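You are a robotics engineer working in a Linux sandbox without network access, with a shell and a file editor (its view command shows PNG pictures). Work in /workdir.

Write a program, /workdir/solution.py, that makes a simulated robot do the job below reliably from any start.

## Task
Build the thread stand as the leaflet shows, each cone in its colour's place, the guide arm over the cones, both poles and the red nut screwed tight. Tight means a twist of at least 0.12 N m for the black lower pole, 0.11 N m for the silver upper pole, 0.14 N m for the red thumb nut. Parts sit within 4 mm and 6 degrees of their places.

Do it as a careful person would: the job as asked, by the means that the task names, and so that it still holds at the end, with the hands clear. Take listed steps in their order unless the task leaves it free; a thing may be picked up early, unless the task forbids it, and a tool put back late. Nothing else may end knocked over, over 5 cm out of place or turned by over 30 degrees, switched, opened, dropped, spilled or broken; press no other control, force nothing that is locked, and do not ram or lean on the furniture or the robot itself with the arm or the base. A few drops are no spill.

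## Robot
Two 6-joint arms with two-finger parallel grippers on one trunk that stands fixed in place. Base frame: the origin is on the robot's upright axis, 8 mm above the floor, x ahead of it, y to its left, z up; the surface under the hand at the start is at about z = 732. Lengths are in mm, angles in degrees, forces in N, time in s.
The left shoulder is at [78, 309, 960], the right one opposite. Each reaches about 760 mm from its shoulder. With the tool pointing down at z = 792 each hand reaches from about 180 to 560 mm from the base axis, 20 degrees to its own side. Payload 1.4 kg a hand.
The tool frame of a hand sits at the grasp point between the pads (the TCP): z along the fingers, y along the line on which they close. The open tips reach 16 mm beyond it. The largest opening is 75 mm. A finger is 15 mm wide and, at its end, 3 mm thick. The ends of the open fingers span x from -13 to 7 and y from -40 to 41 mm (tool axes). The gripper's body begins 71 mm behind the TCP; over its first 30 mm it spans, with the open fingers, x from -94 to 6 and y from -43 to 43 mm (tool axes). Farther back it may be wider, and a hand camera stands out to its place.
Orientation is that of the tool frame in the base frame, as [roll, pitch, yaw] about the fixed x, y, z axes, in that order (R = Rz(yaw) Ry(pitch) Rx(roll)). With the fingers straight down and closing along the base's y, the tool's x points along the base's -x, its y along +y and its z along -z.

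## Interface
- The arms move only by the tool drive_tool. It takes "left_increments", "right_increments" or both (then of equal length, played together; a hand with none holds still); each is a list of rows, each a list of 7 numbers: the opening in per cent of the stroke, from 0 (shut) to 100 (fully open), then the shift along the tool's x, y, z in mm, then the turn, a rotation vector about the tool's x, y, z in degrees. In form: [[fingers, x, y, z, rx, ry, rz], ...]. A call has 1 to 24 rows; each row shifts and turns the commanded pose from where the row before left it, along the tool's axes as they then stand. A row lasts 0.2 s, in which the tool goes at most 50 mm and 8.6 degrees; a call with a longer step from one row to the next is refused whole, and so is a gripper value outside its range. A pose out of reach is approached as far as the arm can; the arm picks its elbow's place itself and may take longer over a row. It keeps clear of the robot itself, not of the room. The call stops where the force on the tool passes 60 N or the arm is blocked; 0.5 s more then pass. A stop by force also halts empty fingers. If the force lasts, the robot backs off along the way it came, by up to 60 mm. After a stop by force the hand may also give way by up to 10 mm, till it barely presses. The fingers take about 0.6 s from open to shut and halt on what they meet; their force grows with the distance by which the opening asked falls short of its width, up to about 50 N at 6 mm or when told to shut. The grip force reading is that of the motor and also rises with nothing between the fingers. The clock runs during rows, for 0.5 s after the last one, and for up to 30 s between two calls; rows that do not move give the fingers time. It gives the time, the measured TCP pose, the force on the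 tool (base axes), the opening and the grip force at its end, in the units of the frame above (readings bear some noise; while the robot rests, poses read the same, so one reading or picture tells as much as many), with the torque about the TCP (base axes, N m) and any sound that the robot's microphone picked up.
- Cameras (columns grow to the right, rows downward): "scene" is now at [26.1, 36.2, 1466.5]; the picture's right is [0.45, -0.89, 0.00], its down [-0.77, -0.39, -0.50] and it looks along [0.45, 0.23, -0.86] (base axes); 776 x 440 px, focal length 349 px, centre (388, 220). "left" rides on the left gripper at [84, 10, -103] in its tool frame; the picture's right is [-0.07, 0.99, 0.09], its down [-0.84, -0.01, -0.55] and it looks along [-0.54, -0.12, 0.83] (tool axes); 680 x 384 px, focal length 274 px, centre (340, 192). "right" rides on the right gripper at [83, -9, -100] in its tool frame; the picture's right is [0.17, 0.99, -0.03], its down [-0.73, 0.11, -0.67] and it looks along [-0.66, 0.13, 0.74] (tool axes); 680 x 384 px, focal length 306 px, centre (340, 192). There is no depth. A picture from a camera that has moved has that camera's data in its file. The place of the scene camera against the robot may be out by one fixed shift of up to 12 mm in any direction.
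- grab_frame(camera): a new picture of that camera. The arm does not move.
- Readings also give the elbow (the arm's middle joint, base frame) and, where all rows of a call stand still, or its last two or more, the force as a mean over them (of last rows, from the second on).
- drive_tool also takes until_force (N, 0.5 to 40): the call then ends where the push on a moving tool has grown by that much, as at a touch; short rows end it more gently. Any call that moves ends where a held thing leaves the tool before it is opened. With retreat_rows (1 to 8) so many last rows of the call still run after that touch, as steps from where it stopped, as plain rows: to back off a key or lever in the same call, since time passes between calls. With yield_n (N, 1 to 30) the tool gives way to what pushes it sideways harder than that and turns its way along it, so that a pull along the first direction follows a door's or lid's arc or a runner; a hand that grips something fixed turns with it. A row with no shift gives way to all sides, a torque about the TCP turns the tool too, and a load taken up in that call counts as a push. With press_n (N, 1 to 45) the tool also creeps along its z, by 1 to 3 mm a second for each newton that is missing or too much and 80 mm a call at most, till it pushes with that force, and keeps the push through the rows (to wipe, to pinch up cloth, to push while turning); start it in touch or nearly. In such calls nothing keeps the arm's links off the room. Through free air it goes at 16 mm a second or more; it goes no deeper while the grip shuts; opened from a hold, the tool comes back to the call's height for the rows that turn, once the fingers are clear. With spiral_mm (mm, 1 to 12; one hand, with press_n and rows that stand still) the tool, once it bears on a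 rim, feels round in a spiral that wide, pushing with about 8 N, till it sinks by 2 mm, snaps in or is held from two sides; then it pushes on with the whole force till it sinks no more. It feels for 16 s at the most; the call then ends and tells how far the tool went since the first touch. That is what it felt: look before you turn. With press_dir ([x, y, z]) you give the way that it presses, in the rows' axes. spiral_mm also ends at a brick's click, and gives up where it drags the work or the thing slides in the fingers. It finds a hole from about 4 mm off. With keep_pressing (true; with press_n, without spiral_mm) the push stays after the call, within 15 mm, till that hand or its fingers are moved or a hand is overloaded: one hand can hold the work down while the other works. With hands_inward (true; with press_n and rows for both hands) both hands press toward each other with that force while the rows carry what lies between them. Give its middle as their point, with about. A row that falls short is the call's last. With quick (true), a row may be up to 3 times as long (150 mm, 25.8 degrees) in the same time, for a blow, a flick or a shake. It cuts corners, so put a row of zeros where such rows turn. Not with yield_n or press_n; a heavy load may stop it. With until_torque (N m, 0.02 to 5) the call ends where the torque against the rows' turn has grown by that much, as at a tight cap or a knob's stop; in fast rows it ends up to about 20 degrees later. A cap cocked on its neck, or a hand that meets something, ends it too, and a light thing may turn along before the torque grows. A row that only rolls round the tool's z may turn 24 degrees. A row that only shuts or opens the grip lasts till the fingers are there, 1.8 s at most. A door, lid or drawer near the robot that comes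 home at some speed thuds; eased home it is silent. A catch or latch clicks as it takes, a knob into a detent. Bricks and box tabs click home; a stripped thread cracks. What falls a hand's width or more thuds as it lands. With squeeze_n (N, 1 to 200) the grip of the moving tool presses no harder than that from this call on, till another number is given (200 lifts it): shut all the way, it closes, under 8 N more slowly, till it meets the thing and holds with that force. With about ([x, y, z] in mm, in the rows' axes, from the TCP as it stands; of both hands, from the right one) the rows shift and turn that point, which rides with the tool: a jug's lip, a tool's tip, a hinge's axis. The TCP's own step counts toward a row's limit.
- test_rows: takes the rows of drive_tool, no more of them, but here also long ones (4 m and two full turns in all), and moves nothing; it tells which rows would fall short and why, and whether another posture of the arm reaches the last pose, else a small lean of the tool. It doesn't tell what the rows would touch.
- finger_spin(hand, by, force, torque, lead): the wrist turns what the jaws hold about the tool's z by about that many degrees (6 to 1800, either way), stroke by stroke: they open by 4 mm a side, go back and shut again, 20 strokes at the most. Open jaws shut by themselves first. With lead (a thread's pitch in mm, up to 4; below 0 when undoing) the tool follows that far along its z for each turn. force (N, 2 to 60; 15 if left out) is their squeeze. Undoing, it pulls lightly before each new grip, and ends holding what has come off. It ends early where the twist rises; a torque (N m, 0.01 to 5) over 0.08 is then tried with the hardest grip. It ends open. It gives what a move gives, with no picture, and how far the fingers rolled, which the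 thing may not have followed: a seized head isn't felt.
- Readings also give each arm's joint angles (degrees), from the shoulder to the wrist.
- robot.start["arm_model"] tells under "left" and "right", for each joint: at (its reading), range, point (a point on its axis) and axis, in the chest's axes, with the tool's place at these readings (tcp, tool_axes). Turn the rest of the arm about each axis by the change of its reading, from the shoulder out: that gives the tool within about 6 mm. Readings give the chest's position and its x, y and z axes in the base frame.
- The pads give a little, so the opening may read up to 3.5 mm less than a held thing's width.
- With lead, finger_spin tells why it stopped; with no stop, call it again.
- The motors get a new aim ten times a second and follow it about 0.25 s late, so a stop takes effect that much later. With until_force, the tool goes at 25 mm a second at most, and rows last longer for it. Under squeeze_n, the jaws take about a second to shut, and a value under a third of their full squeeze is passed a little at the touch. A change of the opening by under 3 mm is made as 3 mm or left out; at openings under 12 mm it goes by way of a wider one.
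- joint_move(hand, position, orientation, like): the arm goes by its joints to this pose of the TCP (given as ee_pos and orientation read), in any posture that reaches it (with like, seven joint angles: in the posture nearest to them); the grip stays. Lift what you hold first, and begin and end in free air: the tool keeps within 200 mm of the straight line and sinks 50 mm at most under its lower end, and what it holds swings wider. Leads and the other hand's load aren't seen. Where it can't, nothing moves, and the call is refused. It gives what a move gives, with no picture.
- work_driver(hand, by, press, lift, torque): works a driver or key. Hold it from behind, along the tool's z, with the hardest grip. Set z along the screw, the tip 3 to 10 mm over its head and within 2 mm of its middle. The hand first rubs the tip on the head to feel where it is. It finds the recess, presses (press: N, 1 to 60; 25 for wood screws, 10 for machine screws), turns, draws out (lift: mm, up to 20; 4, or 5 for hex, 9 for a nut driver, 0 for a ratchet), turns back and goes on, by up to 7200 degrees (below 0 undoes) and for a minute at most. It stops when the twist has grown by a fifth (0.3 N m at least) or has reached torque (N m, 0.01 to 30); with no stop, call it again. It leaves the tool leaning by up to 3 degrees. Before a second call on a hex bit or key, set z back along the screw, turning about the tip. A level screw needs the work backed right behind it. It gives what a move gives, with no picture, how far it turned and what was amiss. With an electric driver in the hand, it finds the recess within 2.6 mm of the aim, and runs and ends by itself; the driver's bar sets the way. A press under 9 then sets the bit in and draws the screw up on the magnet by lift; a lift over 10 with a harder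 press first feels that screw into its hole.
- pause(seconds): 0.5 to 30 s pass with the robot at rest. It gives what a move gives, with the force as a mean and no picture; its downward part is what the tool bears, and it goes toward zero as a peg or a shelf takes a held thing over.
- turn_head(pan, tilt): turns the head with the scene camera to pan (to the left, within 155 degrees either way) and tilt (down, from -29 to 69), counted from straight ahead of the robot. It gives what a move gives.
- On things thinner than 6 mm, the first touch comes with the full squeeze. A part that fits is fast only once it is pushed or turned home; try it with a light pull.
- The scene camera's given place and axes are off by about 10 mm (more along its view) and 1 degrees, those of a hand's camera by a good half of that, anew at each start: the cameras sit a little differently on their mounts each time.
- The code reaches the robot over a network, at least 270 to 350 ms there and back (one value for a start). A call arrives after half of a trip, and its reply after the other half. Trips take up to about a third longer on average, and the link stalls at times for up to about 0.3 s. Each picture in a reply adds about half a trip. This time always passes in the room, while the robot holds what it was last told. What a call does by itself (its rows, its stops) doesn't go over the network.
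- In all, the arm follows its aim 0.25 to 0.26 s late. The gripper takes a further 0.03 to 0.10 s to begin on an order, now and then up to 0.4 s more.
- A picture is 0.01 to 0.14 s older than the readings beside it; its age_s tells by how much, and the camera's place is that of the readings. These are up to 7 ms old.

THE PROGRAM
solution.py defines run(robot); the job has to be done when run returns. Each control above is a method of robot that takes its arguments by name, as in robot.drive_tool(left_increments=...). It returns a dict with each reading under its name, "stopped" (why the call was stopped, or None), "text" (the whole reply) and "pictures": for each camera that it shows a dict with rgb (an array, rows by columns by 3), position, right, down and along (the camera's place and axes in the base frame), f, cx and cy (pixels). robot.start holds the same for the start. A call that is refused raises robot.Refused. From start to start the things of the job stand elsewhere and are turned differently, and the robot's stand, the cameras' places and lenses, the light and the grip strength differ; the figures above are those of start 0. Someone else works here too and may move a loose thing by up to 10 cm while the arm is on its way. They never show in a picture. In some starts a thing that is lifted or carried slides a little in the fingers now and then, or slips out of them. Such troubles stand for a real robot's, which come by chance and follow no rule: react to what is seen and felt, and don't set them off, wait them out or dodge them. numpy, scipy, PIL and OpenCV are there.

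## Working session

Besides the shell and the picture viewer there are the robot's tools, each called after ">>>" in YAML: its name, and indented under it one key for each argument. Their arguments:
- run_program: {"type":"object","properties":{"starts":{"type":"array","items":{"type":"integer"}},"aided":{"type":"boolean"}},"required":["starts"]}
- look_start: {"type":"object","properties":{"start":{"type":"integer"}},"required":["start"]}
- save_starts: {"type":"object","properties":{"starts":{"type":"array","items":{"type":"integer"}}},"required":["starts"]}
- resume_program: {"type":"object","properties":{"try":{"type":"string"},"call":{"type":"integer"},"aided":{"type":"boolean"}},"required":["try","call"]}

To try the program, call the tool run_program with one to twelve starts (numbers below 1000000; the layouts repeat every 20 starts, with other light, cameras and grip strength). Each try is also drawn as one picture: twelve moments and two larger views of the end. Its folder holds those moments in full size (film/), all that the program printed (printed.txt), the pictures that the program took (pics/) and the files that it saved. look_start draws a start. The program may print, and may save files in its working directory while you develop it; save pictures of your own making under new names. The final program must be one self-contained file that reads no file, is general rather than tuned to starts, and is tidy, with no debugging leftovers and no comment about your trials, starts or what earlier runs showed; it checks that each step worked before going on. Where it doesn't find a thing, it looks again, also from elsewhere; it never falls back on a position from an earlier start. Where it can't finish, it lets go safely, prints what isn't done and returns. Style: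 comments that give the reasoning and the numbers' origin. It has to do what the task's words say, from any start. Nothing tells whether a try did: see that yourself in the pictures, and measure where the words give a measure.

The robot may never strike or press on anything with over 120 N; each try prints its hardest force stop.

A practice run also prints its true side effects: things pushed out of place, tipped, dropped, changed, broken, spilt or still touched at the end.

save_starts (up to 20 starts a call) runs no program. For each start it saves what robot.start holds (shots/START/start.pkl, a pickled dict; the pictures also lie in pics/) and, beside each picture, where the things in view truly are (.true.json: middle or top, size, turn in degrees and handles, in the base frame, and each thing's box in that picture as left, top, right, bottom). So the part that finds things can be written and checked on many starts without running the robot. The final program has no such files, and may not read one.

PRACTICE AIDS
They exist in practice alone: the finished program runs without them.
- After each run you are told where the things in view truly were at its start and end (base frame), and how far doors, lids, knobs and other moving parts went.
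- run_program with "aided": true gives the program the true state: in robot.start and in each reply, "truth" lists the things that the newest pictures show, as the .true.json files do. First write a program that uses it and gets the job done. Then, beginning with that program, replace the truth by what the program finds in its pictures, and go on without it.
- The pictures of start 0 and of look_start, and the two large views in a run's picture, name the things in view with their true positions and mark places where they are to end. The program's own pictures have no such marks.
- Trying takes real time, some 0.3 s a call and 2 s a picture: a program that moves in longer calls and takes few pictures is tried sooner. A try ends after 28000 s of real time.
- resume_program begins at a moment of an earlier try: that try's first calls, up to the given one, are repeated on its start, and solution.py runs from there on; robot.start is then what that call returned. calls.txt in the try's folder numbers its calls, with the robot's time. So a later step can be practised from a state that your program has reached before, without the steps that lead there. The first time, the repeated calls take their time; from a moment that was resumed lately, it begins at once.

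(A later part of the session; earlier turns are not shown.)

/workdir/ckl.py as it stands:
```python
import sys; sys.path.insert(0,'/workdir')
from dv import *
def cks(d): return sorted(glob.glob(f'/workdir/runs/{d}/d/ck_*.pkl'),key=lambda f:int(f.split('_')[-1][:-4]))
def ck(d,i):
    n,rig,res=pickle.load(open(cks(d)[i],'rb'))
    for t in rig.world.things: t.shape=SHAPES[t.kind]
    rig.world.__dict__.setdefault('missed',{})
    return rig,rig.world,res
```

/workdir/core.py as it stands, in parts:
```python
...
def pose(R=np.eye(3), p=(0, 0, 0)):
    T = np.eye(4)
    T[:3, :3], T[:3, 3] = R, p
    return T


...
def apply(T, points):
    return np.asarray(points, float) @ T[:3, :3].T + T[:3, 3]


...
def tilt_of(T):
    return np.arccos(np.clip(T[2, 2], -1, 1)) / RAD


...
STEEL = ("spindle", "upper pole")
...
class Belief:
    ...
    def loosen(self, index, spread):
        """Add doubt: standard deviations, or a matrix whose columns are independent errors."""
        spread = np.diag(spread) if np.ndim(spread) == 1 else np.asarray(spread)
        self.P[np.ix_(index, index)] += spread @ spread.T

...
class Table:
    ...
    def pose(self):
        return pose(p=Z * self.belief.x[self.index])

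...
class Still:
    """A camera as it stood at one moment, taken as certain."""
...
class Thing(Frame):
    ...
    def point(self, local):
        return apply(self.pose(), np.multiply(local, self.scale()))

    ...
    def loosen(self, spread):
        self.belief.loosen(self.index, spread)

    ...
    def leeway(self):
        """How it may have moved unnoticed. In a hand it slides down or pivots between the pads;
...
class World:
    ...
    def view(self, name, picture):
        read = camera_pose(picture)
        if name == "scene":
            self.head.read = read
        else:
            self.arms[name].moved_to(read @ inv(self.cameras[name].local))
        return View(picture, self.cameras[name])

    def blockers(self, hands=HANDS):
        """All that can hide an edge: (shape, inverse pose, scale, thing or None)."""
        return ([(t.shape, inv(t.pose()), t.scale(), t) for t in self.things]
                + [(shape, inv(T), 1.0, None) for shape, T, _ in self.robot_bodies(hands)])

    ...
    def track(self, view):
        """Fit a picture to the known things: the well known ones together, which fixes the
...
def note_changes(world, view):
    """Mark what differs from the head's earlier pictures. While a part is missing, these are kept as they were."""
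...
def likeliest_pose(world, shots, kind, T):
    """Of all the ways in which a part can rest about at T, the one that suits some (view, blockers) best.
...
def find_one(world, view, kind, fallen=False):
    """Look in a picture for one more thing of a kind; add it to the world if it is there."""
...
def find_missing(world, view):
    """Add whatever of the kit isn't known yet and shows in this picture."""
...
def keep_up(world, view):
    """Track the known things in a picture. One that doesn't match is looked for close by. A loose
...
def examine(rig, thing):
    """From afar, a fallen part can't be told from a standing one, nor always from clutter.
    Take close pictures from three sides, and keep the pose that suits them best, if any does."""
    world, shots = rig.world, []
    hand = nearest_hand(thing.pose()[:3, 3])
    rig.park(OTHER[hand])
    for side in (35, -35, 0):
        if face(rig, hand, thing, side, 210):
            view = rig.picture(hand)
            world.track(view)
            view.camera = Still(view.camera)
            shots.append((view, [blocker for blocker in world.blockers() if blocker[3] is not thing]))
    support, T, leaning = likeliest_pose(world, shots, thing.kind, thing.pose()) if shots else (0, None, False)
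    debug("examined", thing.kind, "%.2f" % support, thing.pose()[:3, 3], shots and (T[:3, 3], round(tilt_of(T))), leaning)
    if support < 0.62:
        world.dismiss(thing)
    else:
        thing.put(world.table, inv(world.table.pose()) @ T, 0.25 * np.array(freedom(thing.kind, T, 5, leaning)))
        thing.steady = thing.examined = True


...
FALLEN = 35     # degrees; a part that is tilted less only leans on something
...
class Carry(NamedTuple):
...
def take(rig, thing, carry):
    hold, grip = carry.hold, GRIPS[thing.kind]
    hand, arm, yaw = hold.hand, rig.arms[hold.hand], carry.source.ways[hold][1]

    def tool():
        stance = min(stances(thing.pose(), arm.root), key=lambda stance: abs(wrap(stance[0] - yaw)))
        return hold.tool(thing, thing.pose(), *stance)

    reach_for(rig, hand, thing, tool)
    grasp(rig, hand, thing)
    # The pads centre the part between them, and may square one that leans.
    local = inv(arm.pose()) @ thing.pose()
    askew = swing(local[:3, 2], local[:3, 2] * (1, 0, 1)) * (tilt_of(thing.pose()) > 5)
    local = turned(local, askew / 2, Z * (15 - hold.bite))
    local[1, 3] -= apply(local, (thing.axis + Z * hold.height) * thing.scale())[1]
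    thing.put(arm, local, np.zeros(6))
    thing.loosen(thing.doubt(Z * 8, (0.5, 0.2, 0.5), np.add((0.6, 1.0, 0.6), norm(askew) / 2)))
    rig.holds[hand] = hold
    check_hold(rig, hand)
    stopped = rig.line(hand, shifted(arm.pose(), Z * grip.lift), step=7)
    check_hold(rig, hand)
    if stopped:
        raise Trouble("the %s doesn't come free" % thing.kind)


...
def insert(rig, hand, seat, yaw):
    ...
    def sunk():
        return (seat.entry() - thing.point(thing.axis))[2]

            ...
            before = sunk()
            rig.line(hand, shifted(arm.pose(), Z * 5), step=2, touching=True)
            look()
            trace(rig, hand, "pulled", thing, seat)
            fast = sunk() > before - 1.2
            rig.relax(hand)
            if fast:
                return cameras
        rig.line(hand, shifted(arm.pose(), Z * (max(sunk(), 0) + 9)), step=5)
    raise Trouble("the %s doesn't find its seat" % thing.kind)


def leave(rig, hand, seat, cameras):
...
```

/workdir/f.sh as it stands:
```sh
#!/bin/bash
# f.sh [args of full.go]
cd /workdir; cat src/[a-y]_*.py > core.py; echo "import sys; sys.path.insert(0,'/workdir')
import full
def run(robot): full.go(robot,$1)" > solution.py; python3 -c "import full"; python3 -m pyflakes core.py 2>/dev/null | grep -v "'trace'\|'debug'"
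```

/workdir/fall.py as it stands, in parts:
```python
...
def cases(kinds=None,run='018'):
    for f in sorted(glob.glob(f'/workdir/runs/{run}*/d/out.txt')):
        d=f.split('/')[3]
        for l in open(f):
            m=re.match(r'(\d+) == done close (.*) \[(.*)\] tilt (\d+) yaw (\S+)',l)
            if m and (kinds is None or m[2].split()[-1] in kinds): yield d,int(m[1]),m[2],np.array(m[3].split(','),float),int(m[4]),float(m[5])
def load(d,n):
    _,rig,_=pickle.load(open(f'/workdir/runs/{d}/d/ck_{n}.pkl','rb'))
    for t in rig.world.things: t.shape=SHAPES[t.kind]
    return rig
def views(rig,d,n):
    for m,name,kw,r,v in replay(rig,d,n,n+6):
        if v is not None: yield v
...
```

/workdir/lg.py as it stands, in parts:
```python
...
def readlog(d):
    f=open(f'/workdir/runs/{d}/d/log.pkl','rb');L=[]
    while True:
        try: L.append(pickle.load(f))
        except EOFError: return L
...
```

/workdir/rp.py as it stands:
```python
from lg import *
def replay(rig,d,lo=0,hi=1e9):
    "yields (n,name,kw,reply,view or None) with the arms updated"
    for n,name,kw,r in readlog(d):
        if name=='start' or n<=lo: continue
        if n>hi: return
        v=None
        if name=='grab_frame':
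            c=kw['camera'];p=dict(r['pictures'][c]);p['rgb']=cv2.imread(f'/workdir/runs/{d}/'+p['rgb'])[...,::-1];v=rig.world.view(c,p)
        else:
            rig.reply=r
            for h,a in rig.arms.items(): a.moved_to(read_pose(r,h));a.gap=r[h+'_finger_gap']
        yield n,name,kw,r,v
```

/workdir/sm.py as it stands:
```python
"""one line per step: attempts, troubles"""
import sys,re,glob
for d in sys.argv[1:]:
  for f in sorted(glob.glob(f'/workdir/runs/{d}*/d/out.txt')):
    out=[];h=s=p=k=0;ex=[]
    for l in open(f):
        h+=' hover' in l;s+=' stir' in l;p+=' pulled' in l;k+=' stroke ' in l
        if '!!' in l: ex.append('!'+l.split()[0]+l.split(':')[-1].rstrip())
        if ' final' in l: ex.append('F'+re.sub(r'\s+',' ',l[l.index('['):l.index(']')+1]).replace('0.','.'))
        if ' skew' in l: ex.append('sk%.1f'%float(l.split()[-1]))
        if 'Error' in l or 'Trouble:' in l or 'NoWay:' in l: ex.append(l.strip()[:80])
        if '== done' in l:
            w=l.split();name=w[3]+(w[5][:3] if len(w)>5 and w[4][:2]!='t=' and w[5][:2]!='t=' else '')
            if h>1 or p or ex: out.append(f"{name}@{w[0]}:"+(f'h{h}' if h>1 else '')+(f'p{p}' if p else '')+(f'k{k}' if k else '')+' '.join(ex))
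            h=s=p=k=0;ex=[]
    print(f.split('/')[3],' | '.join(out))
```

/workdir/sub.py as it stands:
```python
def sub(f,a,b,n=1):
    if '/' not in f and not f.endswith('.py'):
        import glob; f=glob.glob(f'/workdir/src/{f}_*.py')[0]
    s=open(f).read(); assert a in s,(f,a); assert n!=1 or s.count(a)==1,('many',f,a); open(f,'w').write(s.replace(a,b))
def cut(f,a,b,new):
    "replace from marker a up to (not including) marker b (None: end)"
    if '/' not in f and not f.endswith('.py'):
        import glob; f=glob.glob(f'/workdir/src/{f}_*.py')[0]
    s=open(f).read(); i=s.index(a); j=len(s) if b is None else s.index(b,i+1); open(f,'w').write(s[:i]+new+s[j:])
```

```bash
cd /workdir && cat > p2.py <<'E'
from fall import *
for d,n,kind,p,tilt,yaw in cases(sys.argv[1].split(',')):
    if tilt==0 and kind not in ('centre','spindle'): continue
    rig=load(d,n);w=rig.world;w.backdrop=None;w.phantoms=[]
    for t in w.things: t.examined=False
    if len(w.all(kind))==KIT[kind]: continue
    L=[(m,dict(r['pictures']['scene'])) for m,name,kw,r in readlog(d) if name=='grab_frame' and kw['camera']=='scene' and m<=n]
    for m,q in L[-2:]: q['rgb']=cv2.imread(f'runs/{d}/'+q['rgb'])[...,::-1]
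    w.backdrop=w.view('scene',L[-2][1]).smooth;v=w.view('scene',L[-1][1]);old=list(w.things);t0=time.process_time()
    keep_up(w,v);find_missing(w,v);note_changes(w,v);new=[t for t in w.all(kind) if t not in old]
    t=new[0] if new else find_one(w,v,kind,True)
    print(d[-3:],n,kind,p,tilt,'up' if new else 'fallen',t and (t.point(t.shape.middle).round(),round(tilt_of(t.pose())),round(t.match,2)),end=' ')
    if t:
        shots=[]
        for v in views(rig,d,n):
            w.track(v);v.camera=Still(v.camera);shots.append((v,[b for b in w.blockers() if b[3] is not t]))
        s,T,lean=likeliest_pose(w,shots,kind,t.pose());print('-> %.2f'%s,apply(T,t.shape.middle).round(),round(tilt_of(T)),lean,end='')
    print(' %.0fs'%(time.process_time()-t0),flush=True)
E
(python3 p2.py eyelet,spindle,dish,arm > /tmp/s1.txt 2>&1 & python3 p2.py centre,cone,pole > /tmp/s2.txt 2>&1; wait); cat /tmp/s1.txt /tmp/s2.txt | sed 's/np.float64//g; s/array//g'
```

```text
127 157 spindle [468. -39. 784.] 0 fallen (([454., -45., 786.]), 0, (0.93)) -> 0.97 [454. -45. 785.] 0 False 3s
127 186 dish [557. 210. 770.] 18 up (([543., 201., 760.]), 0, (0.74)) -> 0.85 [542. 203. 771.] 18 True 1s
127 340 guide arm [471. 125. 756.] 9 up (([465., 122., 742.]), 0, (0.86)) -> 0.98 [456. 118. 757.] 8 True 1s
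129 208 spindle [ 511. -184.  751.] 107 fallen (([ 563., -161.,  747.]), 95, (0.6)) -> 0.65 [ 531. -183.  739.] 90 False 3s
129 341 guide arm [433.  21. 749.] 10 up (([458.,  33., 745.]), 0, (0.98)) -> 0.92 [454.  34. 752.] 10 True 1s
133 207 spindle [500. -83. 767.] 90 fallen (([486., -89., 766.]), 90, (0.92)) -> 0.96 [487. -94. 766.] 90 False 2s
133 239 dish [532. 289. 764.] 22 up (([536., 280., 750.]), 0, (0.91)) -> 0.90 [530. 280. 763.] 21 True 1s
134 212 spindle [475. -85. 778.] 49 fallen (([ 517., -126.,  817.]), 0, (0.61)) -> 0.66 [ 535. -116.  767.] 90 False 3s
135 206 spindle [534.  25. 822.] 0 fallen (([586.,  43., 770.]), 90, (0.82)) -> 0.96 [553.  42. 819.] 0 False 3s
137 190 spindle [465. 141. 740.] 90 fallen (([513., 169., 740.]), 90, (0.86)) -> 0.95 [529. 170. 740.] 90 False 3s
147 170 spindle [486.   5. 734.] 90 fallen (([495.,  14., 737.]), 90, (1.0)) -> 0.51 [495.   7. 737.] 90 False 3s
167 87 eyelet [453.  49. 737.] 90 fallen (([433.,  60., 745.]), 90, (0.7)) -> 0.73 [442.  63. 740.] 90 False 2s
127 123 centre [540. 323. 745.] 0 up (([525., 317., 747.]), 0, (1.0)) -> 0.79 [525. 317. 747.] 0 False 3s
127 258 teal cone [405. 308. 755.] 94 fallen (([392., 308., 757.]), 94, (0.76)) -> 0.83 [390. 302. 757.] 94 False 3s
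129 176 centre [390. 132. 751.] 97 fallen (([418., 143., 752.]), 100, (0.69)) -> 0.69 [412. 145. 753.] 100 False 3s
129 281 cream cone [671. 192. 757.] 94 up (([693., 216., 787.]), 0, (0.56)) -> 0.69 [700. 205. 760.] 94 False 2s
129 308 upper pole [355. -59. 740.] 90 fallen (([356., -51., 743.]), 90, (0.77)) -> 0.64 [378. -50. 743.] 90 False 4s
133 165 centre [526. 215. 776.] 0 up (([522., 206., 775.]), 0, (0.88)) -> 0.78 [523. 206. 775.] 0 False 3s
133 301 teal cone [766. 242. 767.] 94 fallen (([794., 231., 754.]), 116, (0.74)) -> 0.63 [759. 229. 767.] 94 False 3s
134 141 centre [507. 187. 774.] 0 up (([537., 180., 776.]), 0, (1.0)) -> 0.80 [537. 179. 775.] 0 False 3s
134 292 cream cone [474. 274. 765.] 94 fallen (([501., 264., 777.]), 96, (0.94)) -> 0.90 [507. 267. 767.] 94 False 4s
135 134 centre [571. 208. 783.] 0 fallen (([583., 225., 784.]), 100, (0.62)) -> 0.77 [592. 226. 780.] 0 False 3s
137 154 centre [434. 136. 750.] 0 up (([457., 130., 751.]), 0, (1.0)) -> 0.89 [457. 130. 751.] 0 False 2s
147 141 centre [465. 295. 745.] 0 up (([477., 299., 748.]), 0, (1.0)) -> 0.67 [478. 299. 748.] 0 False 3s
```

```bash
cd /workdir && cat > p.py <<'E'
from sub import *
sub('g','    if support < 0.62:\n','    if support < (0.48 if thing.kind in STEEL else 0.6):       # steel mirrors the table, which dims its edges\n')
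sub('i','''    rig.holds[hand] = hold
''','''    if hold.bite and abs(carry.source.ways[hold][2]) > FALLEN:
        thing.loosen(thing.leeway())
    rig.holds[hand] = hold
''')
sub('i','if hold.bite and abs(carry','if abs(carry')
sub('i','''Z * (max(sunk(), 0) + 9)), step=5)
''','''Z * (max(sunk(), 0) + 9)), step=5)
        if attempt % 2:
            thing.loosen(thing.leeway())        # it may have slid in the fingers
''')
E
python3 p.py; ./f.sh; rm -rf old19; mkdir old19; cp core.py full.py old19/
```

```text
(no output)
```

>>> run_program:
  starts: [7,167,135,129,134,133,137,136,119,120]
  aided: true

```text
start 7: the program ran to its end; ended at 2303 s after 1176 calls; force stops 0; side effects: none; picture: runs/019_start7/film.png
truly, at the start (base frame, mm): steel spindle middle [485.0, -90.0, 792.0], turned 147.0 degrees; black cone dish middle [636.0, 295.0, 739.0], turned 111.0 degrees; white cone centre middle [350.0, 261.0, 745.0], turned -74.0 degrees; teal thread cone middle [551.0, 660.0, 784.0], turned -88.0 degrees; steel spindle middle [489.0, -139.0, 792.0], turned 98.0 degrees; black cone dish middle [489.0, 586.0, 739.0], turned -104.0 degrees; white cone centre middle [570.0, 410.0, 745.0], turned -36.0 degrees; cream thread cone middle [395.0, 503.0, 784.0], turned 148.0 degrees; steel spindle middle [492.0, -187.0, 792.0], turned 179.0 degrees; black cone dish middle [610.0, 497.0, 739.0], turned 148.0 degrees; white cone centre middle [458.0, 328.0, 745.0], turned -137.0 degrees; orange thread cone middle [489.0, 419.0, 784.0], turned -95.0 degrees; green guide arm middle [397.0, 75.0, 740.0], turned -103.0 degrees; pink thread eyelet middle [410.0, 29.0, 737.0], turned 107.0 degrees; pink thread eyelet middle [338.0,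 -146.0, 737.0], turned 4.0 degrees; pink thread eyelet middle [636.0, -104.0, 737.0], turned 71.0 degrees
truly, at the end (base frame, mm): black cone dish middle [591.0, 85.0, 759.0], turned 100.0 degrees; teal thread cone middle [482.0, 220.0, 808.0], turned -128.0 degrees; black cone dish middle [481.0, 219.0, 759.0], turned -106.0 degrees; cream thread cone middle [535.0, 151.0, 808.0], turned 97.0 degrees; black cone dish middle [536.0, 152.0, 759.0], turned 86.0 degrees; orange thread cone middle [592.0, 85.0, 808.0], turned -126.0 degrees; green guide arm middle [566.0, 175.0, 995.0], turned -48.0 degrees; pink thread eyelet middle [597.0, 85.0, 992.0], turned 26.0 degrees; pink thread eyelet middle [538.0, 149.0, 992.0], turned 93.0 degrees; black lower pole middle [594.0, 200.0, 827.0], turned 159.0 degrees; silver upper pole middle [594.0, 200.0, 949.0], turned -13.0 degrees; red thumb nut middle [594.0, 200.0, 1013.0], turned 37.0 degrees
failed 27 Trouble('no hand can bring a eyelet to its seat')

start 167: the program ran to its end; ended at 2293 s after 1291 calls; force stops 0; side effects: none; picture: runs/019_start167/film.png
truly, at the start (base frame, mm): steel spindle middle [485.0, -90.0, 792.0], turned 147.0 degrees; black cone dish middle [636.0, 295.0, 739.0], turned 111.0 degrees; white cone centre middle [350.0, 261.0, 745.0], turned -74.0 degrees; teal thread cone middle [551.0, 660.0, 784.0], turned -88.0 degrees; steel spindle middle [489.0, -139.0, 792.0], turned 98.0 degrees; black cone dish middle [489.0, 586.0, 739.0], turned -104.0 degrees; white cone centre middle [570.0, 410.0, 745.0], turned -36.0 degrees; cream thread cone middle [395.0, 503.0, 784.0], turned 148.0 degrees; steel spindle middle [492.0, -187.0, 792.0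], turned 179.0 degrees; black cone dish middle [610.0, 497.0, 739.0], turned 148.0 degrees; white cone centre middle [458.0, 328.0, 745.0], turned -137.0 degrees; orange thread cone middle [489.0, 419.0, 784.0], turned -95.0 degrees; green guide arm middle [397.0, 75.0, 740.0], turned -103.0 degrees; pink thread eyelet middle [426.0, 22.0, 737.0], turned 136.0 degrees; pink thread eyelet middle [338.0, -146.0, 737.0], turned 4.0 degrees; pink thread eyelet middle [636.0, -104.0, 737.0], turned 71.0 degrees
truly, at the end (base frame, mm): black cone dish middle [482.0, 219.0, 759.0], turned 92.0 degrees; teal thread cone middle [483.0, 219.0, 808.0], turned -139.0 degrees; black cone dish middle [591.0, 86.0, 759.0], turned -84.0 degrees; cream thread cone middle [538.0, 152.0, 808.0], turned 98.0 degrees; black cone dish middle [536.0, 152.0, 759.0], turned 176.0 degrees; orange thread cone middle [593.0, 86.0, 808.0], turned -134.0 degrees; green guide arm middle [565.0, 176.0, 995.0], turned -51.0 degrees; pink thread eyelet middle [536.0, 153.0, 992.0], turned -160.0 degrees; pink thread eyelet middle [590.0, 86.0, 992.0], turned 33.0 degrees; pink thread eyelet middle [482.0, 220.0, 992.0], turned 149.0 degrees; black lower pole middle [594.0, 200.0, 827.0], turned 158.0 degrees; silver upper pole middle [594.0, 200.0, 949.0], turned -16.0 degrees; red thumb nut middle [594.0, 200.0, 1013.0], turned 11.0 degrees
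built

start 135: the program ran to its end; ended at 2039 s after 1152 calls; force stops 0; side effects: none; picture: runs/019_start135/film.png
truly, at the start (base frame, mm): steel spindle middle [500.0, -165.0, 810.0], turned -109.0 degrees; black cone dish middle [540.0, 399.0, 757.0], turned -123.0 degrees; white cone centre middle [415.0, 352.0, 763.0], turned 101.0 degrees; teal thread cone middle [401.0, 579.0, 802.0], turned 87.0 degrees; steel spindle middle [478.0, -209.0, 810.0], turned -40.0 degrees; black cone dish middle [504.0, 548.0, 757.0], turned -85.0 degrees; white cone centre middle [639.0, 342.0, 763.0], turned -108.0 degrees; orange thread cone middle [627.0, 649.0, 802.0], turned -81.0 degrees; steel spindle middle [456.0, -252.0, 810.0], turned -169.0 degrees; black cone dish middle [623.0, 522.0, 757.0], turned -100.0 degrees; white cone centre middle [675.0, -25.0, 763.0], turned -13.0 degrees; cream thread cone middle [395.0, 449.0, 802.0], turned 155.0 degrees; green guide arm middle [387.0, 153.0, 758.0], turned -95.0 degrees; pink thread eyelet middle [383.0, -31.0, 755.0], turned 106.0 degrees; pink thread eyelet middle [666.0, -161.0, 755.0], turned 121.0 degrees; pink thread eyelet middle [538.0, -133.0, 755.0], turned 84.0 degrees
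truly, at the end (base frame, mm): black cone dish middle [560.0, 120.0, 777.0], turned 165.0 degrees; teal thread cone middle [596.0, 199.0, 826.0], turned 33.0 degrees; black cone dish middle [594.0, 199.0, 777.0], turned -179.0 degrees; orange thread cone middle [563.0, 121.0, 826.0], turned -123.0 degrees; black cone dish middle [527.0, 41.0, 777.0], turned -164.0 degrees; cream thread cone middle [527.0, 42.0, 826.0], turned 106.0 degrees; green guide arm middle [594.0, 104.0, 1013.0], turned -111.0 degrees; pink thread eyelet middle [591.0, 198.0, 1010.0], turned 134.0 degrees; pink thread eyelet middle [529.0, 38.0, 1010.0], turned -172.0 degrees; pink thread eyelet middle [559.0, 118.0, 1010.0], turned 99.0 degrees; black lower pole middle [629.0, 91.0, 845.0], turned -28.0 degrees; silver upper pole middle [629.0, 91.0, 966.0], turned 100.0 degrees; red thumb nut middle [629.0, 91.0, 1031.0], turned 27.0 degrees
built

start 129: the program ran to its end; ended at 2902 s after 1633 calls; force stops 0; side effects: none; picture: runs/019_start129/film.png
truly, at the start (base frame, mm): steel spindle middle [402.0, -232.0, 792.0], turned 156.0 degrees; black cone dish middle [482.0, 333.0, 741.0], turned -6.0 degrees; white cone centre middle [389.0, 195.0, 747.0], turned -46.0 degrees; teal thread cone middle [399.0, 285.0, 784.0], turned 149.0 degrees; steel spindle middle [428.0, -271.0, 792.0], turned 55.0 degrees; black cone dish middle [499.0, 459.0, 741.0], turned -153.0 degrees; white cone centre middle [450.0, 171.0, 747.0], turned -21.0 degrees; cream thread cone middle [611.0, 352.0, 784.0], turned -34.0 degrees; steel spindle middle [455.0, -310.0, 792.0], turned -60.0 degrees; black cone dish middle [698.0, 483.0, 741.0], turned 43.0 degrees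; white cone centre middle [338.0, 372.0, 747.0], turned -76.0 degrees; orange thread cone middle [641.0, 248.0, 784.0], turned -106.0 degrees; green guide arm middle [329.0, 43.0, 742.0], turned -94.0 degrees; pink thread eyelet middle [448.0, 50.0, 739.0], turned -179.0 degrees; pink thread eyelet middle [306.0, -66.0, 739.0], turned -136.0 degrees; pink thread eyelet middle [627.0, -187.0, 739.0], turned -50.0 degrees
truly, at the end (base frame, mm): black cone dish middle [497.0, 93.0, 760.0], turned 27.0 degrees; teal thread cone middle [498.0, 92.0, 807.0], turned 121.0 degrees; black cone dish middle [516.0, 11.0, 760.0], turned -171.0 degrees; cream thread cone middle [516.0, 12.0, 807.0], turned -72.0 degrees; black cone dish middle [534.0, -69.0, 760.0], turned 5.0 degrees; orange thread cone middle [534.0, -67.0, 807.0], turned -153.0 degrees; green guide arm middle [551.0, 19.0, 987.0], turned -77.0 degrees; pink thread eyelet middle [516.0, 11.0, 985.0], turned 143.0 degrees; pink thread eyelet middle [534.0, -69.0, 985.0], turned -165.0 degrees; pink thread eyelet middle [497.0, 93.0, 985.0], turned 2.0 degrees; black lower pole middle [586.0, 27.0, 825.0], turned 33.0 degrees; silver upper pole middle [586.0, 27.0, 943.0], turned -94.0 degrees; red thumb nut middle [586.0, 27.0, 1005.0], turned 118.0 degrees
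built

start 134: the program ran to its end; ended at 1817 s after 1181 calls; force stops 0; side effects: stand spindle0 is still touched; picture: runs/019_start134/film.png
truly, at the start (base frame, mm): steel spindle middle [463.0, -120.0, 802.0], turned 57.0 degrees; black cone dish middle [400.0, 579.0, 749.0], turned -41.0 degrees; white cone centre middle [359.0, 279.0, 755.0], turned -6.0 degrees; teal thread cone middle [523.0, 342.0, 794.0], turned 151.0 degrees; steel spindle middle [462.0, -169.0, 802.0], turned -26.0 degrees; black cone dish middle [543.0, 527.0, 749.0], turned -122.0 degrees; white cone centre middle [419.0, 303.0, 755.0], turned 40.0 degrees; cream thread cone middle [655.0, 365.0, 794.0], turned -108.0 degrees; steel spindle middle [460.0, -218.0, 802.0], turned 67.0 degrees; black cone dish middle [644.0, 472.0, 749.0], turned 171.0 degrees; white cone centre middle [667.0, 655.0, 755.0], turned 145.0 degrees; orange thread cone middle [371.0, 421.0, 794.0], turned -132.0 degrees; green guide arm middle [387.0, 95.0, 750.0], turned -78.0 degrees; pink thread eyelet middle [388.0, -48.0, 747.0], turned 61.0 degrees; pink thread eyelet middle [584.0, -29.0, 747.0], turned -73.0 degrees; pink thread eyelet middle [608.0, -309.0, 747.0], turned 32.0 degrees
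truly, at the end (base frame, mm): steel spindle middle [166.0, 558.0, 1018.0], turned 157.0 degrees; black cone dish middle [400.0, 579.0, 749.0], turned -41.0 degrees; white cone centre middle [359.0, 279.0, 755.0], turned -6.0 degrees; teal thread cone middle [523.0, 342.0, 794.0], turned 151.0 degrees; steel spindle middle [462.0, -169.0, 802.0], turned -26.0 degrees; black cone dish middle [543.0, 527.0, 749.0], turned -122.0 degrees; white cone centre middle [419.0, 303.0, 755.0], turned 40.0 degrees; cream thread cone middle [655.0, 365.0, 794.0], turned -108.0 degrees; steel spindle middle [460.0, -218.0, 802.0], turned 67.0 degrees; black cone dish middle [644.0, 472.0, 749.0], turned 171.0 degrees; white cone centre middle [667.0, 655.0, 755.0], turned 145.0 degrees; orange thread cone middle [371.0, 421.0, 794.0], turned -132.0 degrees; green guide arm middle [387.0, 95.0, 750.0], turned -78.0 degrees; pink thread eyelet middle [388.0, -48.0, 747.0], turned 61.0 degrees; pink thread eyelet middle [608.0, -309.0, 747.0], turned 32.0 degrees; black lower pole middle [647.0, 178.0, 837.0], turned -140.0 degrees
failed 6 Trouble("the spindle doesn't find its seat")

start 133: the program ran to its end; ended at 2359 s after 1342 calls; force stops 0; side effects: none; picture: runs/019_start133/film.png
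truly, at the start (base frame, mm): steel spindle middle [470.0, -41.0, 803.0], turned -175.0 degrees; black cone dish middle [328.0, 587.0, 751.0], turned 171.0 degrees; white cone centre middle [433.0, 673.0, 756.0], turned 167.0 degrees; teal thread cone middle [709.0, 256.0, 796.0], turned -74.0 degrees; steel spindle middle [473.0, -90.0, 803.0], turned -115.0 degrees; black cone dish middle [469.0, 501.0, 751.0], turned 163.0 degrees; white cone centre middle [488.0, 368.0, 756.0], turned -90.0 degrees; cream thread cone middle [387.0, 477.0, 796.0], turned 12.0 degrees; steel spindle middle [476.0, -139.0, 803.0], turned 179.0 degrees; black cone dish middle [598.0, 608.0, 751.0], turned -153.0 degrees; white cone centre middle [594.0, 405.0, 756.0], turned 87.0 degrees; orange thread cone middle [325.0, 406.0, 796.0], turned 49.0 degrees; green guide arm middle [396.0, 144.0, 752.0], turned -79.0 degrees; pink thread eyelet middle [678.0, 5.0, 749.0], turned 152.0 degrees; pink thread eyelet middle [343.0, 55.0, 749.0], turned -133.0 degrees; black lower pole middle [553.0, -52.0, 830.0], turned 121.0 degrees
truly, at the end (base frame, mm): black cone dish middle [585.0, 260.0, 770.0], turned 112.0 degrees; teal thread cone middle [587.0, 259.0, 819.0], turned -54.0 degrees; black cone dish middle [503.0, 107.0, 770.0], turned -177.0 degrees; cream thread cone middle [545.0, 185.0, 819.0], turned -37.0 degrees; black cone dish middle [545.0, 184.0, 770.0], turned -172.0 degrees; orange thread cone middle [501.0, 107.0, 819.0], turned -34.0 degrees; green guide arm middle [577.0, 167.0, 1007.0], turned -120.0 degrees; pink thread eyelet middle [502.0, 111.0, 1004.0], turned 52.0 degrees; pink thread eyelet middle [545.0, 186.0, 1004.0], turned 175.0 degrees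; pink thread eyelet middle [588.0, 260.0, 1004.0], turned -102.0 degrees; black lower pole middle [610.0, 148.0, 839.0], turned 45.0 degrees; silver upper pole middle [610.0, 148.0, 960.0], turned 30.0 degrees; red thumb nut middle [610.0, 148.0, 1025.0], turned -169.0 degrees; brass rivet cap middle [355.0, 808.0, 751.0], turned -131.0 degrees; brass rivet cap middle [322.0, 837.0, 751.0], turned -131.0 degrees; red ankle cap middle [415.0, 810.0, 751.0], turned -131.0 degrees
built

start 137: the program ran to its end; ended at 1907 s after 1088 calls; force stops 0; side effects: none; picture: runs/019_start137/film.png
truly, at the start (base frame, mm): steel spindle middle [481.0, -47.0, 796.0], turned 157.0 degrees; black cone dish middle [420.0, 570.0, 744.0], turned 3.0 degrees; white cone centre middle [471.0, 417.0, 750.0], turned 171.0 degrees; cream thread cone middle [397.0, 414.0, 788.0], turned 84.0 degrees; steel spindle middle [483.0, -94.0, 796.0], turned -171.0 degrees; black cone dish middle [545.0, 663.0, 744.0], turned 176.0 degrees; white cone centre middle [521.0, 520.0, 750.0], turned 61.0 degrees; orange thread cone middle [710.0, 350.0, 788.0], turned 49.0 degrees; steel spindle middle [485.0, -142.0, 796.0], turned 92.0 degrees; black cone dish middle [653.0, 494.0, 744.0], turned -42.0 degrees; white cone centre middle [681.0, 118.0, 750.0], turned -76.0 degrees; teal thread cone middle [555.0, 417.0, 788.0], turned -36.0 degrees; green guide arm middle [376.0, 160.0, 745.0], turned -88.0 degrees; pink thread eyelet middle [484.0, -303.0, 743.0], turned 118.0 degrees; pink thread eyelet middle [366.0, 72.0, 743.0], turned 16.0 degrees; pink thread eyelet middle [451.0, 22.0, 743.0], turned 100.0 degrees
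truly, at the end (base frame, mm): black cone dish middle [543.0, 106.0, 764.0], turned -48.0 degrees; cream thread cone middle [542.0, 275.0, 811.0], turned 64.0 degrees; black cone dish middle [543.0, 190.0, 764.0], turned 135.0 degrees; orange thread cone middle [545.0, 191.0, 811.0], turned 37.0 degrees; black cone dish middle [543.0, 275.0, 764.0], turned -11.0 degrees; teal thread cone middle [544.0, 106.0, 811.0], turned -67.0 degrees; green guide arm middle [579.0, 189.0, 994.0], turned -89.0 degrees; pink thread eyelet middle [484.0, -303.0, 743.0], turned 118.0 degrees; pink thread eyelet middle [366.0, 72.0, 743.0], turned 16.0 degrees; pink thread eyelet middle [451.0, 22.0, 743.0], turned 100.0 degrees; black lower pole middle [616.0, 190.0, 830.0], turned 73.0 degrees; silver upper pole middle [616.0, 190.0, 949.0], turned -84.0 degrees; red thumb nut middle [616.0, 190.0, 1014.0], turned -173.0 degrees
failed 24 NoWay("out of the left arm's reach")

start 136: the program ran to its end; ended at 2383 s after 1359 calls; force stops 0; side effects: none; picture: runs/019_start136/film.png
truly, at the start (base frame, mm): steel spindle middle [406.0, -237.0, 796.0], turned 84.0 degrees; black cone dish middle [458.0, 491.0, 746.0], turned 2.0 degrees; white cone centre middle [321.0, 210.0, 751.0], turned 70.0 degrees; teal thread cone middle [474.0, 324.0, 789.0], turned -180.0 degrees; steel spindle middle [401.0, -284.0, 796.0], turned 19.0 degrees; black cone dish middle [555.0, 508.0, 746.0], turned -103.0 degrees; white cone centre middle [498.0, 259.0, 751.0], turned -35.0 degrees; cream thread cone middle [593.0, 172.0, 789.0], turned -53.0 degrees; steel spindle middle [396.0, -331.0, 796.0], turned -53.0 degrees; black cone dish middle [565.0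, 389.0, 746.0], turned -118.0 degrees; white cone centre middle [571.0, 278.0, 751.0], turned -170.0 degrees; orange thread cone middle [349.0, 359.0, 789.0], turned -83.0 degrees; green guide arm middle [308.0, 3.0, 747.0], turned -95.0 degrees; pink thread eyelet middle [301.0, 1.0, 749.0], turned 31.0 degrees; pink thread eyelet middle [431.0, -440.0, 744.0], turned 84.0 degrees; pink thread eyelet middle [352.0, -146.0, 744.0], turned 129.0 degrees
truly, at the end (base frame, mm): black cone dish middle [500.0, -44.0, 764.0], turned -52.0 degrees; teal thread cone middle [507.0, 39.0, 812.0], turned 138.0 degrees; black cone dish middle [507.0, 38.0, 764.0], turned -147.0 degrees; cream thread cone middle [500.0, -46.0, 812.0], turned -77.0 degrees; black cone dish middle [495.0, -127.0, 764.0], turned -131.0 degrees; orange thread cone middle [495.0, -126.0, 812.0], turned -147.0 degrees; green guide arm middle [308.0, 3.0, 747.0], turned -95.0 degrees; pink thread eyelet middle [301.0, 1.0, 749.0], turned 31.0 degrees; pink thread eyelet middle [431.0, -440.0, 744.0], turned 84.0 degrees; pink thread eyelet middle [352.0, -146.0, 744.0], turned 129.0 degrees; black lower pole middle [572.0, -50.0, 830.0], turned 123.0 degrees; silver upper pole middle [572.0, -50.0, 947.0], turned 160.0 degrees; red thumb nut middle [353.0, -388.0, 766.0], turned 118.0 degrees; green rivet tray middle [442.0, 672.0, 742.0], turned -92.0 degrees; red ankle cap middle [482.0, 647.0, 746.0], turned -92.0 degrees; parts rack middle [401.0, -308.0, 760.0], turned -96.0 degrees
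failed 19 Trouble("the upper pole doesn't get tight")

start 119: the program ran to its end; ended at 2224 s after 1227 calls; force stops 0; side effects: none; picture: runs/019_start119/film.png
truly, at the start (base frame, mm): steel spindle middle [519.0, -103.0, 802.0], turned -3.0 degrees; black cone dish middle [361.0, 664.0, 750.0], turned -102.0 degrees; white cone centre middle [393.0, 487.0, 756.0], turned 83.0 degrees; teal thread cone middle [584.0, 381.0, 795.0], turned -135.0 degrees; steel spindle middle [492.0, -143.0, 802.0], turned 81.0 degrees; black cone dish middle [508.0, 627.0, 750.0], turned 48.0 degrees; white cone centre middle [332.0, 412.0, 756.0], turned 69.0 degrees; cream thread cone middle [483.0, 488.0, 795.0], turned -46.0 degrees; steel spindle middle [465.0, -183.0, 802.0], turned -13.0 degrees; black cone dish middle [627.0, 657.0, 750.0], turned 119.0 degrees; white cone centre middle [421.0, 408.0, 756.0], turned -96.0 degrees; orange thread cone middle [580.0, 475.0, 795.0], turned -75.0 degrees; green guide arm middle [339.0, 258.0, 751.0], turned -95.0 degrees; pink thread eyelet middle [557.0, -52.0, 748.0], turned -53.0 degrees; pink thread eyelet middle [355.0, 55.0, 748.0], turned -7.0 degrees; pink thread eyelet middle [300.0, -26.0, 748.0], turned -60.0 degrees
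truly, at the end (base frame, mm): black cone dish middle [465.0, 205.0, 769.0], turned -169.0 degrees; teal thread cone middle [464.0, 207.0, 818.0], turned -159.0 degrees; black cone dish middle [524.0, 144.0, 769.0], turned 31.0 degrees; cream thread cone middle [525.0, 144.0, 818.0], turned -84.0 degrees; black cone dish middle [582.0, 81.0, 769.0], turned 103.0 degrees; orange thread cone middle [582.0, 82.0, 818.0], turned -122.0 degrees; green guide arm middle [550.0, 169.0, 1003.0], turned -48.0 degrees; pink thread eyelet middle [465.0, 207.0, 1000.0], turned -62.0 degrees; pink thread eyelet middle [523.0, 144.0, 1000.0], turned 15.0 degrees; pink thread eyelet middle [580.0, 81.0, 1000.0], turned -38.0 degrees; black lower pole middle [578.0, 194.0, 837.0], turned -22.0 degrees; silver upper pole middle [578.0, 194.0, 957.0], turned 149.0 degrees; red thumb nut middle [578.0, 194.0, 1021.0], turned 112.0 degrees
built

start 120: the program ran to its end; ended at 2208 s after 1213 calls; force stops 0; side effects: none; picture: runs/019_start120/film.png
truly, at the start (base frame, mm): steel spindle middle [493.0, -98.0, 792.0], turned -142.0 degrees; black cone dish middle [275.0, 515.0, 740.0], turned 13.0 degrees; white cone centre middle [302.0, 310.0, 746.0], turned 131.0 degrees; teal thread cone middle [412.0, 394.0, 784.0], turned -138.0 degrees; steel spindle middle [491.0, -145.0, 792.0], turned 8.0 degrees; black cone dish middle [434.0, 552.0, 740.0], turned -176.0 degrees; white cone centre middle [626.0, 305.0, 746.0], turned 83.0 degrees; orange thread cone middle [499.0, 386.0, 784.0], turned 168.0 degrees; steel spindle middle [489.0, -193.0, 792.0], turned -153.0 degrees; black cone dish middle [568.0, 515.0, 740.0], turned 115.0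 degrees; white cone centre middle [572.0, 684.0, 746.0], turned 36.0 degrees; cream thread cone middle [337.0, 412.0, 784.0], turned -96.0 degrees; green guide arm middle [390.0, 30.0, 741.0], turned -104.0 degrees; pink thread eyelet middle [638.0, -120.0, 739.0], turned 45.0 degrees; pink thread eyelet middle [440.0, -313.0, 739.0], turned -61.0 degrees; pink thread eyelet middle [288.0, -6.0, 739.0], turned 115.0 degrees
truly, at the end (base frame, mm): black cone dish middle [464.0, 239.0, 759.0], turned 14.0 degrees; teal thread cone middle [466.0, 238.0, 807.0], turned -169.0 degrees; black cone dish middle [546.0, 91.0, 759.0], turned -158.0 degrees; orange thread cone middle [507.0, 165.0, 807.0], turned 148.0 degrees; black cone dish middle [506.0, 165.0, 759.0], turned 103.0 degrees; cream thread cone middle [547.0, 90.0, 807.0], turned -147.0 degrees; green guide arm middle [537.0, 182.0, 990.0], turned -61.0 degrees; pink thread eyelet middle [466.0, 238.0, 988.0], turned 107.0 degrees; pink thread eyelet middle [505.0, 165.0, 988.0], turned 1.0 degrees; pink thread eyelet middle [546.0, 91.0, 988.0], turned 124.0 degrees; black lower pole middle [570.0, 200.0, 826.0], turned -164.0 degrees; silver upper pole middle [570.0, 200.0, 945.0], turned -56.0 degrees; red thumb nut middle [569.0, 200.0, 1008.0], turned -35.0 degrees; brass rivet cap middle [286.0, 773.0, 741.0], turned -132.0 degrees; brass rivet cap middle [255.0, 801.0, 741.0], turned -132.0 degrees; red ankle cap middle [345.0, 776.0, 741.0], turned -132.0 degrees
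built
```

```bash
cd /workdir; python3 sm.py 019 | cut -c1-900; grep -h "draw" runs/019*/d/out.txt | cut -c1-120
```

```text
019_start119 4low@205:k12F[.11 .41 .31] | 5spi@258:h2 | 18upp@766:k12F[.11 .38 .39] | 20nut@858:h2p1 | 22gui@1000:sk1.1 | 23nut@1051:k6F[-. .3 .59] | 24eye@1127:h4 | 26eye@1209:h2 | 27nut@1225:F[.29 .32]
019_start120 4low@208:k11F[.09 .77 .75] | 11cen@484:!425 the centre slipped out of the fingers | 13cen@573:h2 | 18upp@783:k10F[.61 .71] | 22gui@963:sk-0.7 sk1.0 | 23nut@1016:k5F[.28 .32] | 24eye@1059:h2 | 27nut@1211:F[.4 .52]
019_start129 3low@404:h7p6!166 the lower pole doesn't show in its seat !322 the lower pole doesn't show in its seat | 4low@484:k9F[.33 .62] | 5spi@557:h3 | 7spi@644:h2 | 11cen@799:h2 | 17upp@1017:h2p1 | 18upp@1104:k9F[.47 .52] | 22gui@1401:sk3.4 sk2.2 sk2.1 sk2.0 sk2.0 | 23nut@1455:k5F[.14 .36 .59] | 24eye@1505:h2 | 27nut@1630:F[.38 .3 ]
019_start133 4low@235:k11F[.36 .36] | 6spi@316:h2 | 7spi@375:h3 | 18upp@799:k11F[.25 .27 .32 .29] | 20nut@955:h6p6 | 22gui@1145:sk2.1 sk1.8 sk0.2 | 23nut@1196:k5F[.38 .32] | 24eye@1254:h2 | 27nut@1340:F[.4 .56]
019_start134 3low@170:h3p2 | 4low@267:k10F[.16 .3 .31] | end@1181:h56!392 the spindle doesn't find its seat !505 the spindle doesn't find its seat !616 the spindle doesn't find its seat !724 the spindle doesn't find its seat !831 the spindle doesn't find its seat !940 the spindle doesn't find its seat !1058 the spindle doesn't find its seat core.Trouble: the spindle doesn't find its seat
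019_start135 4low@215:k10F[.09 .53 .49] | 5spi@258:!234 the foot isn't where it was | 18upp@727:k10F[.48 .57] | 22gui@978:sk2.5 sk1.8 | 23nut@1008:k2F[.11 .23 .57 .52] | 27nut@1149:F[.5 .46]
019_start136 4low@228:k11F[.09 .13 .18 .1 .13 .22 .14 .01] F[.17 .29 .34] | 6spi@320:h2 | end@1359:k56F[ .02 .08 .12 -.02 .05 .06 -.02 .01] F[-.03 .1 .14 .06 .1 .17 .09 .06] F[ .06 .19 .12 -.04 .05 .07 .03 .01] !961 the upper pole doesn't get tight F[.03 .11 .1 . .02 .11 .13 .09] F[.08 .17 .2 .04 .03 .2 .14 .04] F[.13 .16 .17 .04 .01 .09 .05 .02] F[ .06 .09 .11 .03 .05 .06 -.01 .05] F[ .12 .09 .17 .07 .09 .11 .11 -.01] F[ .07 .15 .12 .15 -.14 .04 .06 .02] F[ .06 .17 .12 .07 .01 .14 .05 -.01] !1163 the upper pole doesn't get tight F[.11 .05 .1 .01 .06 .1 .11 .04] F[ .09 .12 .14 .06 -. .1 .05 .05] F[ .15 .1 .1 -.01 .09 .08 .06 .09] F[.05 .13 .14 .02 .1 .07 .01 .1 ] F[ .13 .17 .18 .1 .07 .2 .11 -.05] F[.02 .11 .05 .08 .09 .11 .16 .08] F[.09 .13 .14 .08 .08 .14 .08 .01] core.Trouble: the upper pole doesn't get tight
019_start137 4low@243:k10F[-.02 -.02 -.03 .04 .03 .06 .11 .16] F[.07 .23 .26 .23 .32 .18 .19 .24] | 18upp@815:k11F[.28 .28 .22 .23 .22 .1 .25 .24] | 22gui@1081:sk-0.5 sk1.5 | end@1088:!1082 out of the left arm's reach !1085 out of the left arm's reach core.NoWay: out of the left arm's reach
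019_start167 4low@216:k11F[.13 .23 .29 .17 .19 .25 .11 .17] F[.21 .26 .42 .22 .24 .21 .38 .24] | 5spi@267:h2 | 7spi@359:h2 | 11cen@533:!473 the centre is no longer where it was | 18upp@859:k11F[.15 .24 .09 .15 .15 .17 .11 .2 ] F[.06 .22 .17 .18 .25 .33 .13 .29] | 22gui@1074:sk2.3 sk0.6 | 23nut@1116:k4F[-.04 .18 .26 .41 .36] | 24eye@1166:h2 | 27nut@1289:F[.12 .07 .24 .17 .38 .39]
019_start7 4low@191:k9F[.19 .25 .24 .17 .24 .3 .28] | 6spi@302:h4 | 8dis@392:h2 | 18upp@801:k11F[.24 .25 .13 .17 .28 .21 .17 .19] | 22gui@1012:sk2.5 sk1.0 | 23nut@1062:k5F[.17 .05 .12 .24 .25 .39 .31] | end@1176:!1159 no hand can bring a eyelet to its seat !1163 no hand can bring a eyelet to its seat !1165 no hand can bring a eyelet to its seat !1167 no hand can bring a eyelet to its seat !1169 no hand can bring a eyelet to its seat !1171 no hand can bring a eyelet to its seat !1173 no hand can bring a eyelet to its seat core.Trouble: no hand can bring a eyelet to its seat
71 == done 1 draw_foot_closer  t=138 real 103 cpu 13
74 == done 1 draw_foot_closer  t=132 real 110 cpu 14
70 draw 617.2530685750244 [-31.18  18.     0.  ] Hold(hand='left', height=24.2, bite=0, pitch=42, side=None)
101 drawn [-25.19  14.85   0.02] (np.float64(29.24027394538295), np.float64(7.966703353694311))
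101 == done 1 draw_foot_closer  t=204 real 145 cpu 14
70 == done 1 draw_foot_closer  t=134 real 107 cpu 14
67 draw 629.2749506740201 [-34.77   9.32   0.  ] Hold(hand='left', height=24.2, bite=0, pitch=42, side=None)
94 drawn [-14.01   2.39   0.05] (np.float64(14.213877824737093), np.float64(2.7995501747922185))
94 == done 1 draw_foot_closer  t=185 real 142 cpu 15
68 draw 636.3063449880341 [-34.77   9.32   0.  ] Hold(hand='left', height=24.2, bite=0, pitch=45, side=None)
96 drawn [-26.86   6.62   0.03] (np.float64(27.661882953126458), np.float64(1.9662481853077194))
96 == done 1 draw_foot_closer  t=183 real 144 cpu 14
78 == done 1 draw_foot_closer  t=143 real 121 cpu 15
69 == done 1 draw_foot_closer  t=126 real 99 cpu 13
70 == done 1 draw_foot_closer  t=137 real 108 cpu 14
70 == done 1 draw_foot_closer  t=140 real 107 cpu 13
```

```bash
cd /workdir && awk '$1>150 && $1<300' runs/019_start134/d/out.txt | cut -c1-120 | head -60
```

```text
152    pulled [ 5.7  -0.97  2.52] m 0.96 F [1.1, -0.7, -3.7] 16.7
160    hover [-1.4  -0.68  3.8 ] m 0.94 F [1.9, -1.1, -1.1] 16.7
161    lower 6 [ 0.58 -0.62 -3.  ] m 0.94 F [0.5, -0.8, 0.7] 16.7
162    stir 6 [ 0.6  -0.44 -3.91] m 0.94 F [0.5, -0.6, 0.0] 16.7
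163    lower 11 [-0.32 -0.   -6.9 ] m 0.94 F [0.7, -1.2, 1.3] 16.7
166    rest [-0.07  0.26 -6.96] m 1.00 F [5.3, -2.0, -2.2] 16.7
170    left [ 0.12  0.18 -7.79] m 1.00 F [4.1, -0.9, -1.3] 35.0
170 == done 3 fit_part lower pole t=298 real 270 cpu 26
170 strokes (Hold(hand='left', height=65, bite=11, pitch=72, side=None), np.float64(47.87074101297595), np.float64(-72.1
186  stroke 0 0.13 4.1 0.9797979797979798 None
195  stroke 1 0.09 3.8 0.968421052631579 None
202  stroke 2 0.10 3.5 0.9578947368421052 None
208  stroke 3 0.08 3.0 0.9473684210526315 None
211 refit lower pole 1.0 mm 0.7 deg 0.48>0.89
215  stroke 4 0.17 2.6 0.8865979381443299 None
218 refit lower pole 1.2 mm 0.3 deg 0.52>0.90
223  stroke 5 -0.00 2.2 0.9032258064516129 None
229  stroke 6 0.10 1.6 0.7171717171717171 None
242  stroke 7 0.11 1.1 0.7835051546391752 None
245 refit lower pole 0.8 mm 0.3 deg 0.54>0.93
248   > stopped in row 18 (left hand): the torque grew by the amount asked; the commanded pose is now the measured one
248  stroke 8 -0.08 0.6 0.9263157894736842 stopped in row 18 (left hand): the torque grew by the amount asked; the comma
256   > stopped in row 3 (left hand): the torque grew by the amount asked; the commanded pose is now the measured one
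256  stroke 9 -0.22 0.3 0.8586956521739131 stopped in row 3 (left hand): the torque grew by the amount asked; the comman
265  final [0.16 0.3  0.31] 0.1881570494691278 0.09739843853727437
267 == done 4 screw lower pole t=489 real 427 cpu 29
268 spindle [ 490.65 -129.28  749.52] 9 Hold(hand='left', height=60, bite=11, pitch=51, side=None) True
296    hover [0.01 0.32 5.76] m 1.00 F [5.1, -1.8, -1.0] 6.8
297    lower 6 [1.78 0.73 0.01] m 1.00 F [-2.7, 0.0, 4.4] 6.8
298    stir 6 [ 3.1   1.27 -5.1 ] m 1.00 F [7.0, -3.8, -2.2] 6.8
299    lower 19 [  2.93   1.29 -10.46] m 1.00 F [-5.6, 2.0, 8.3] 7.2
```

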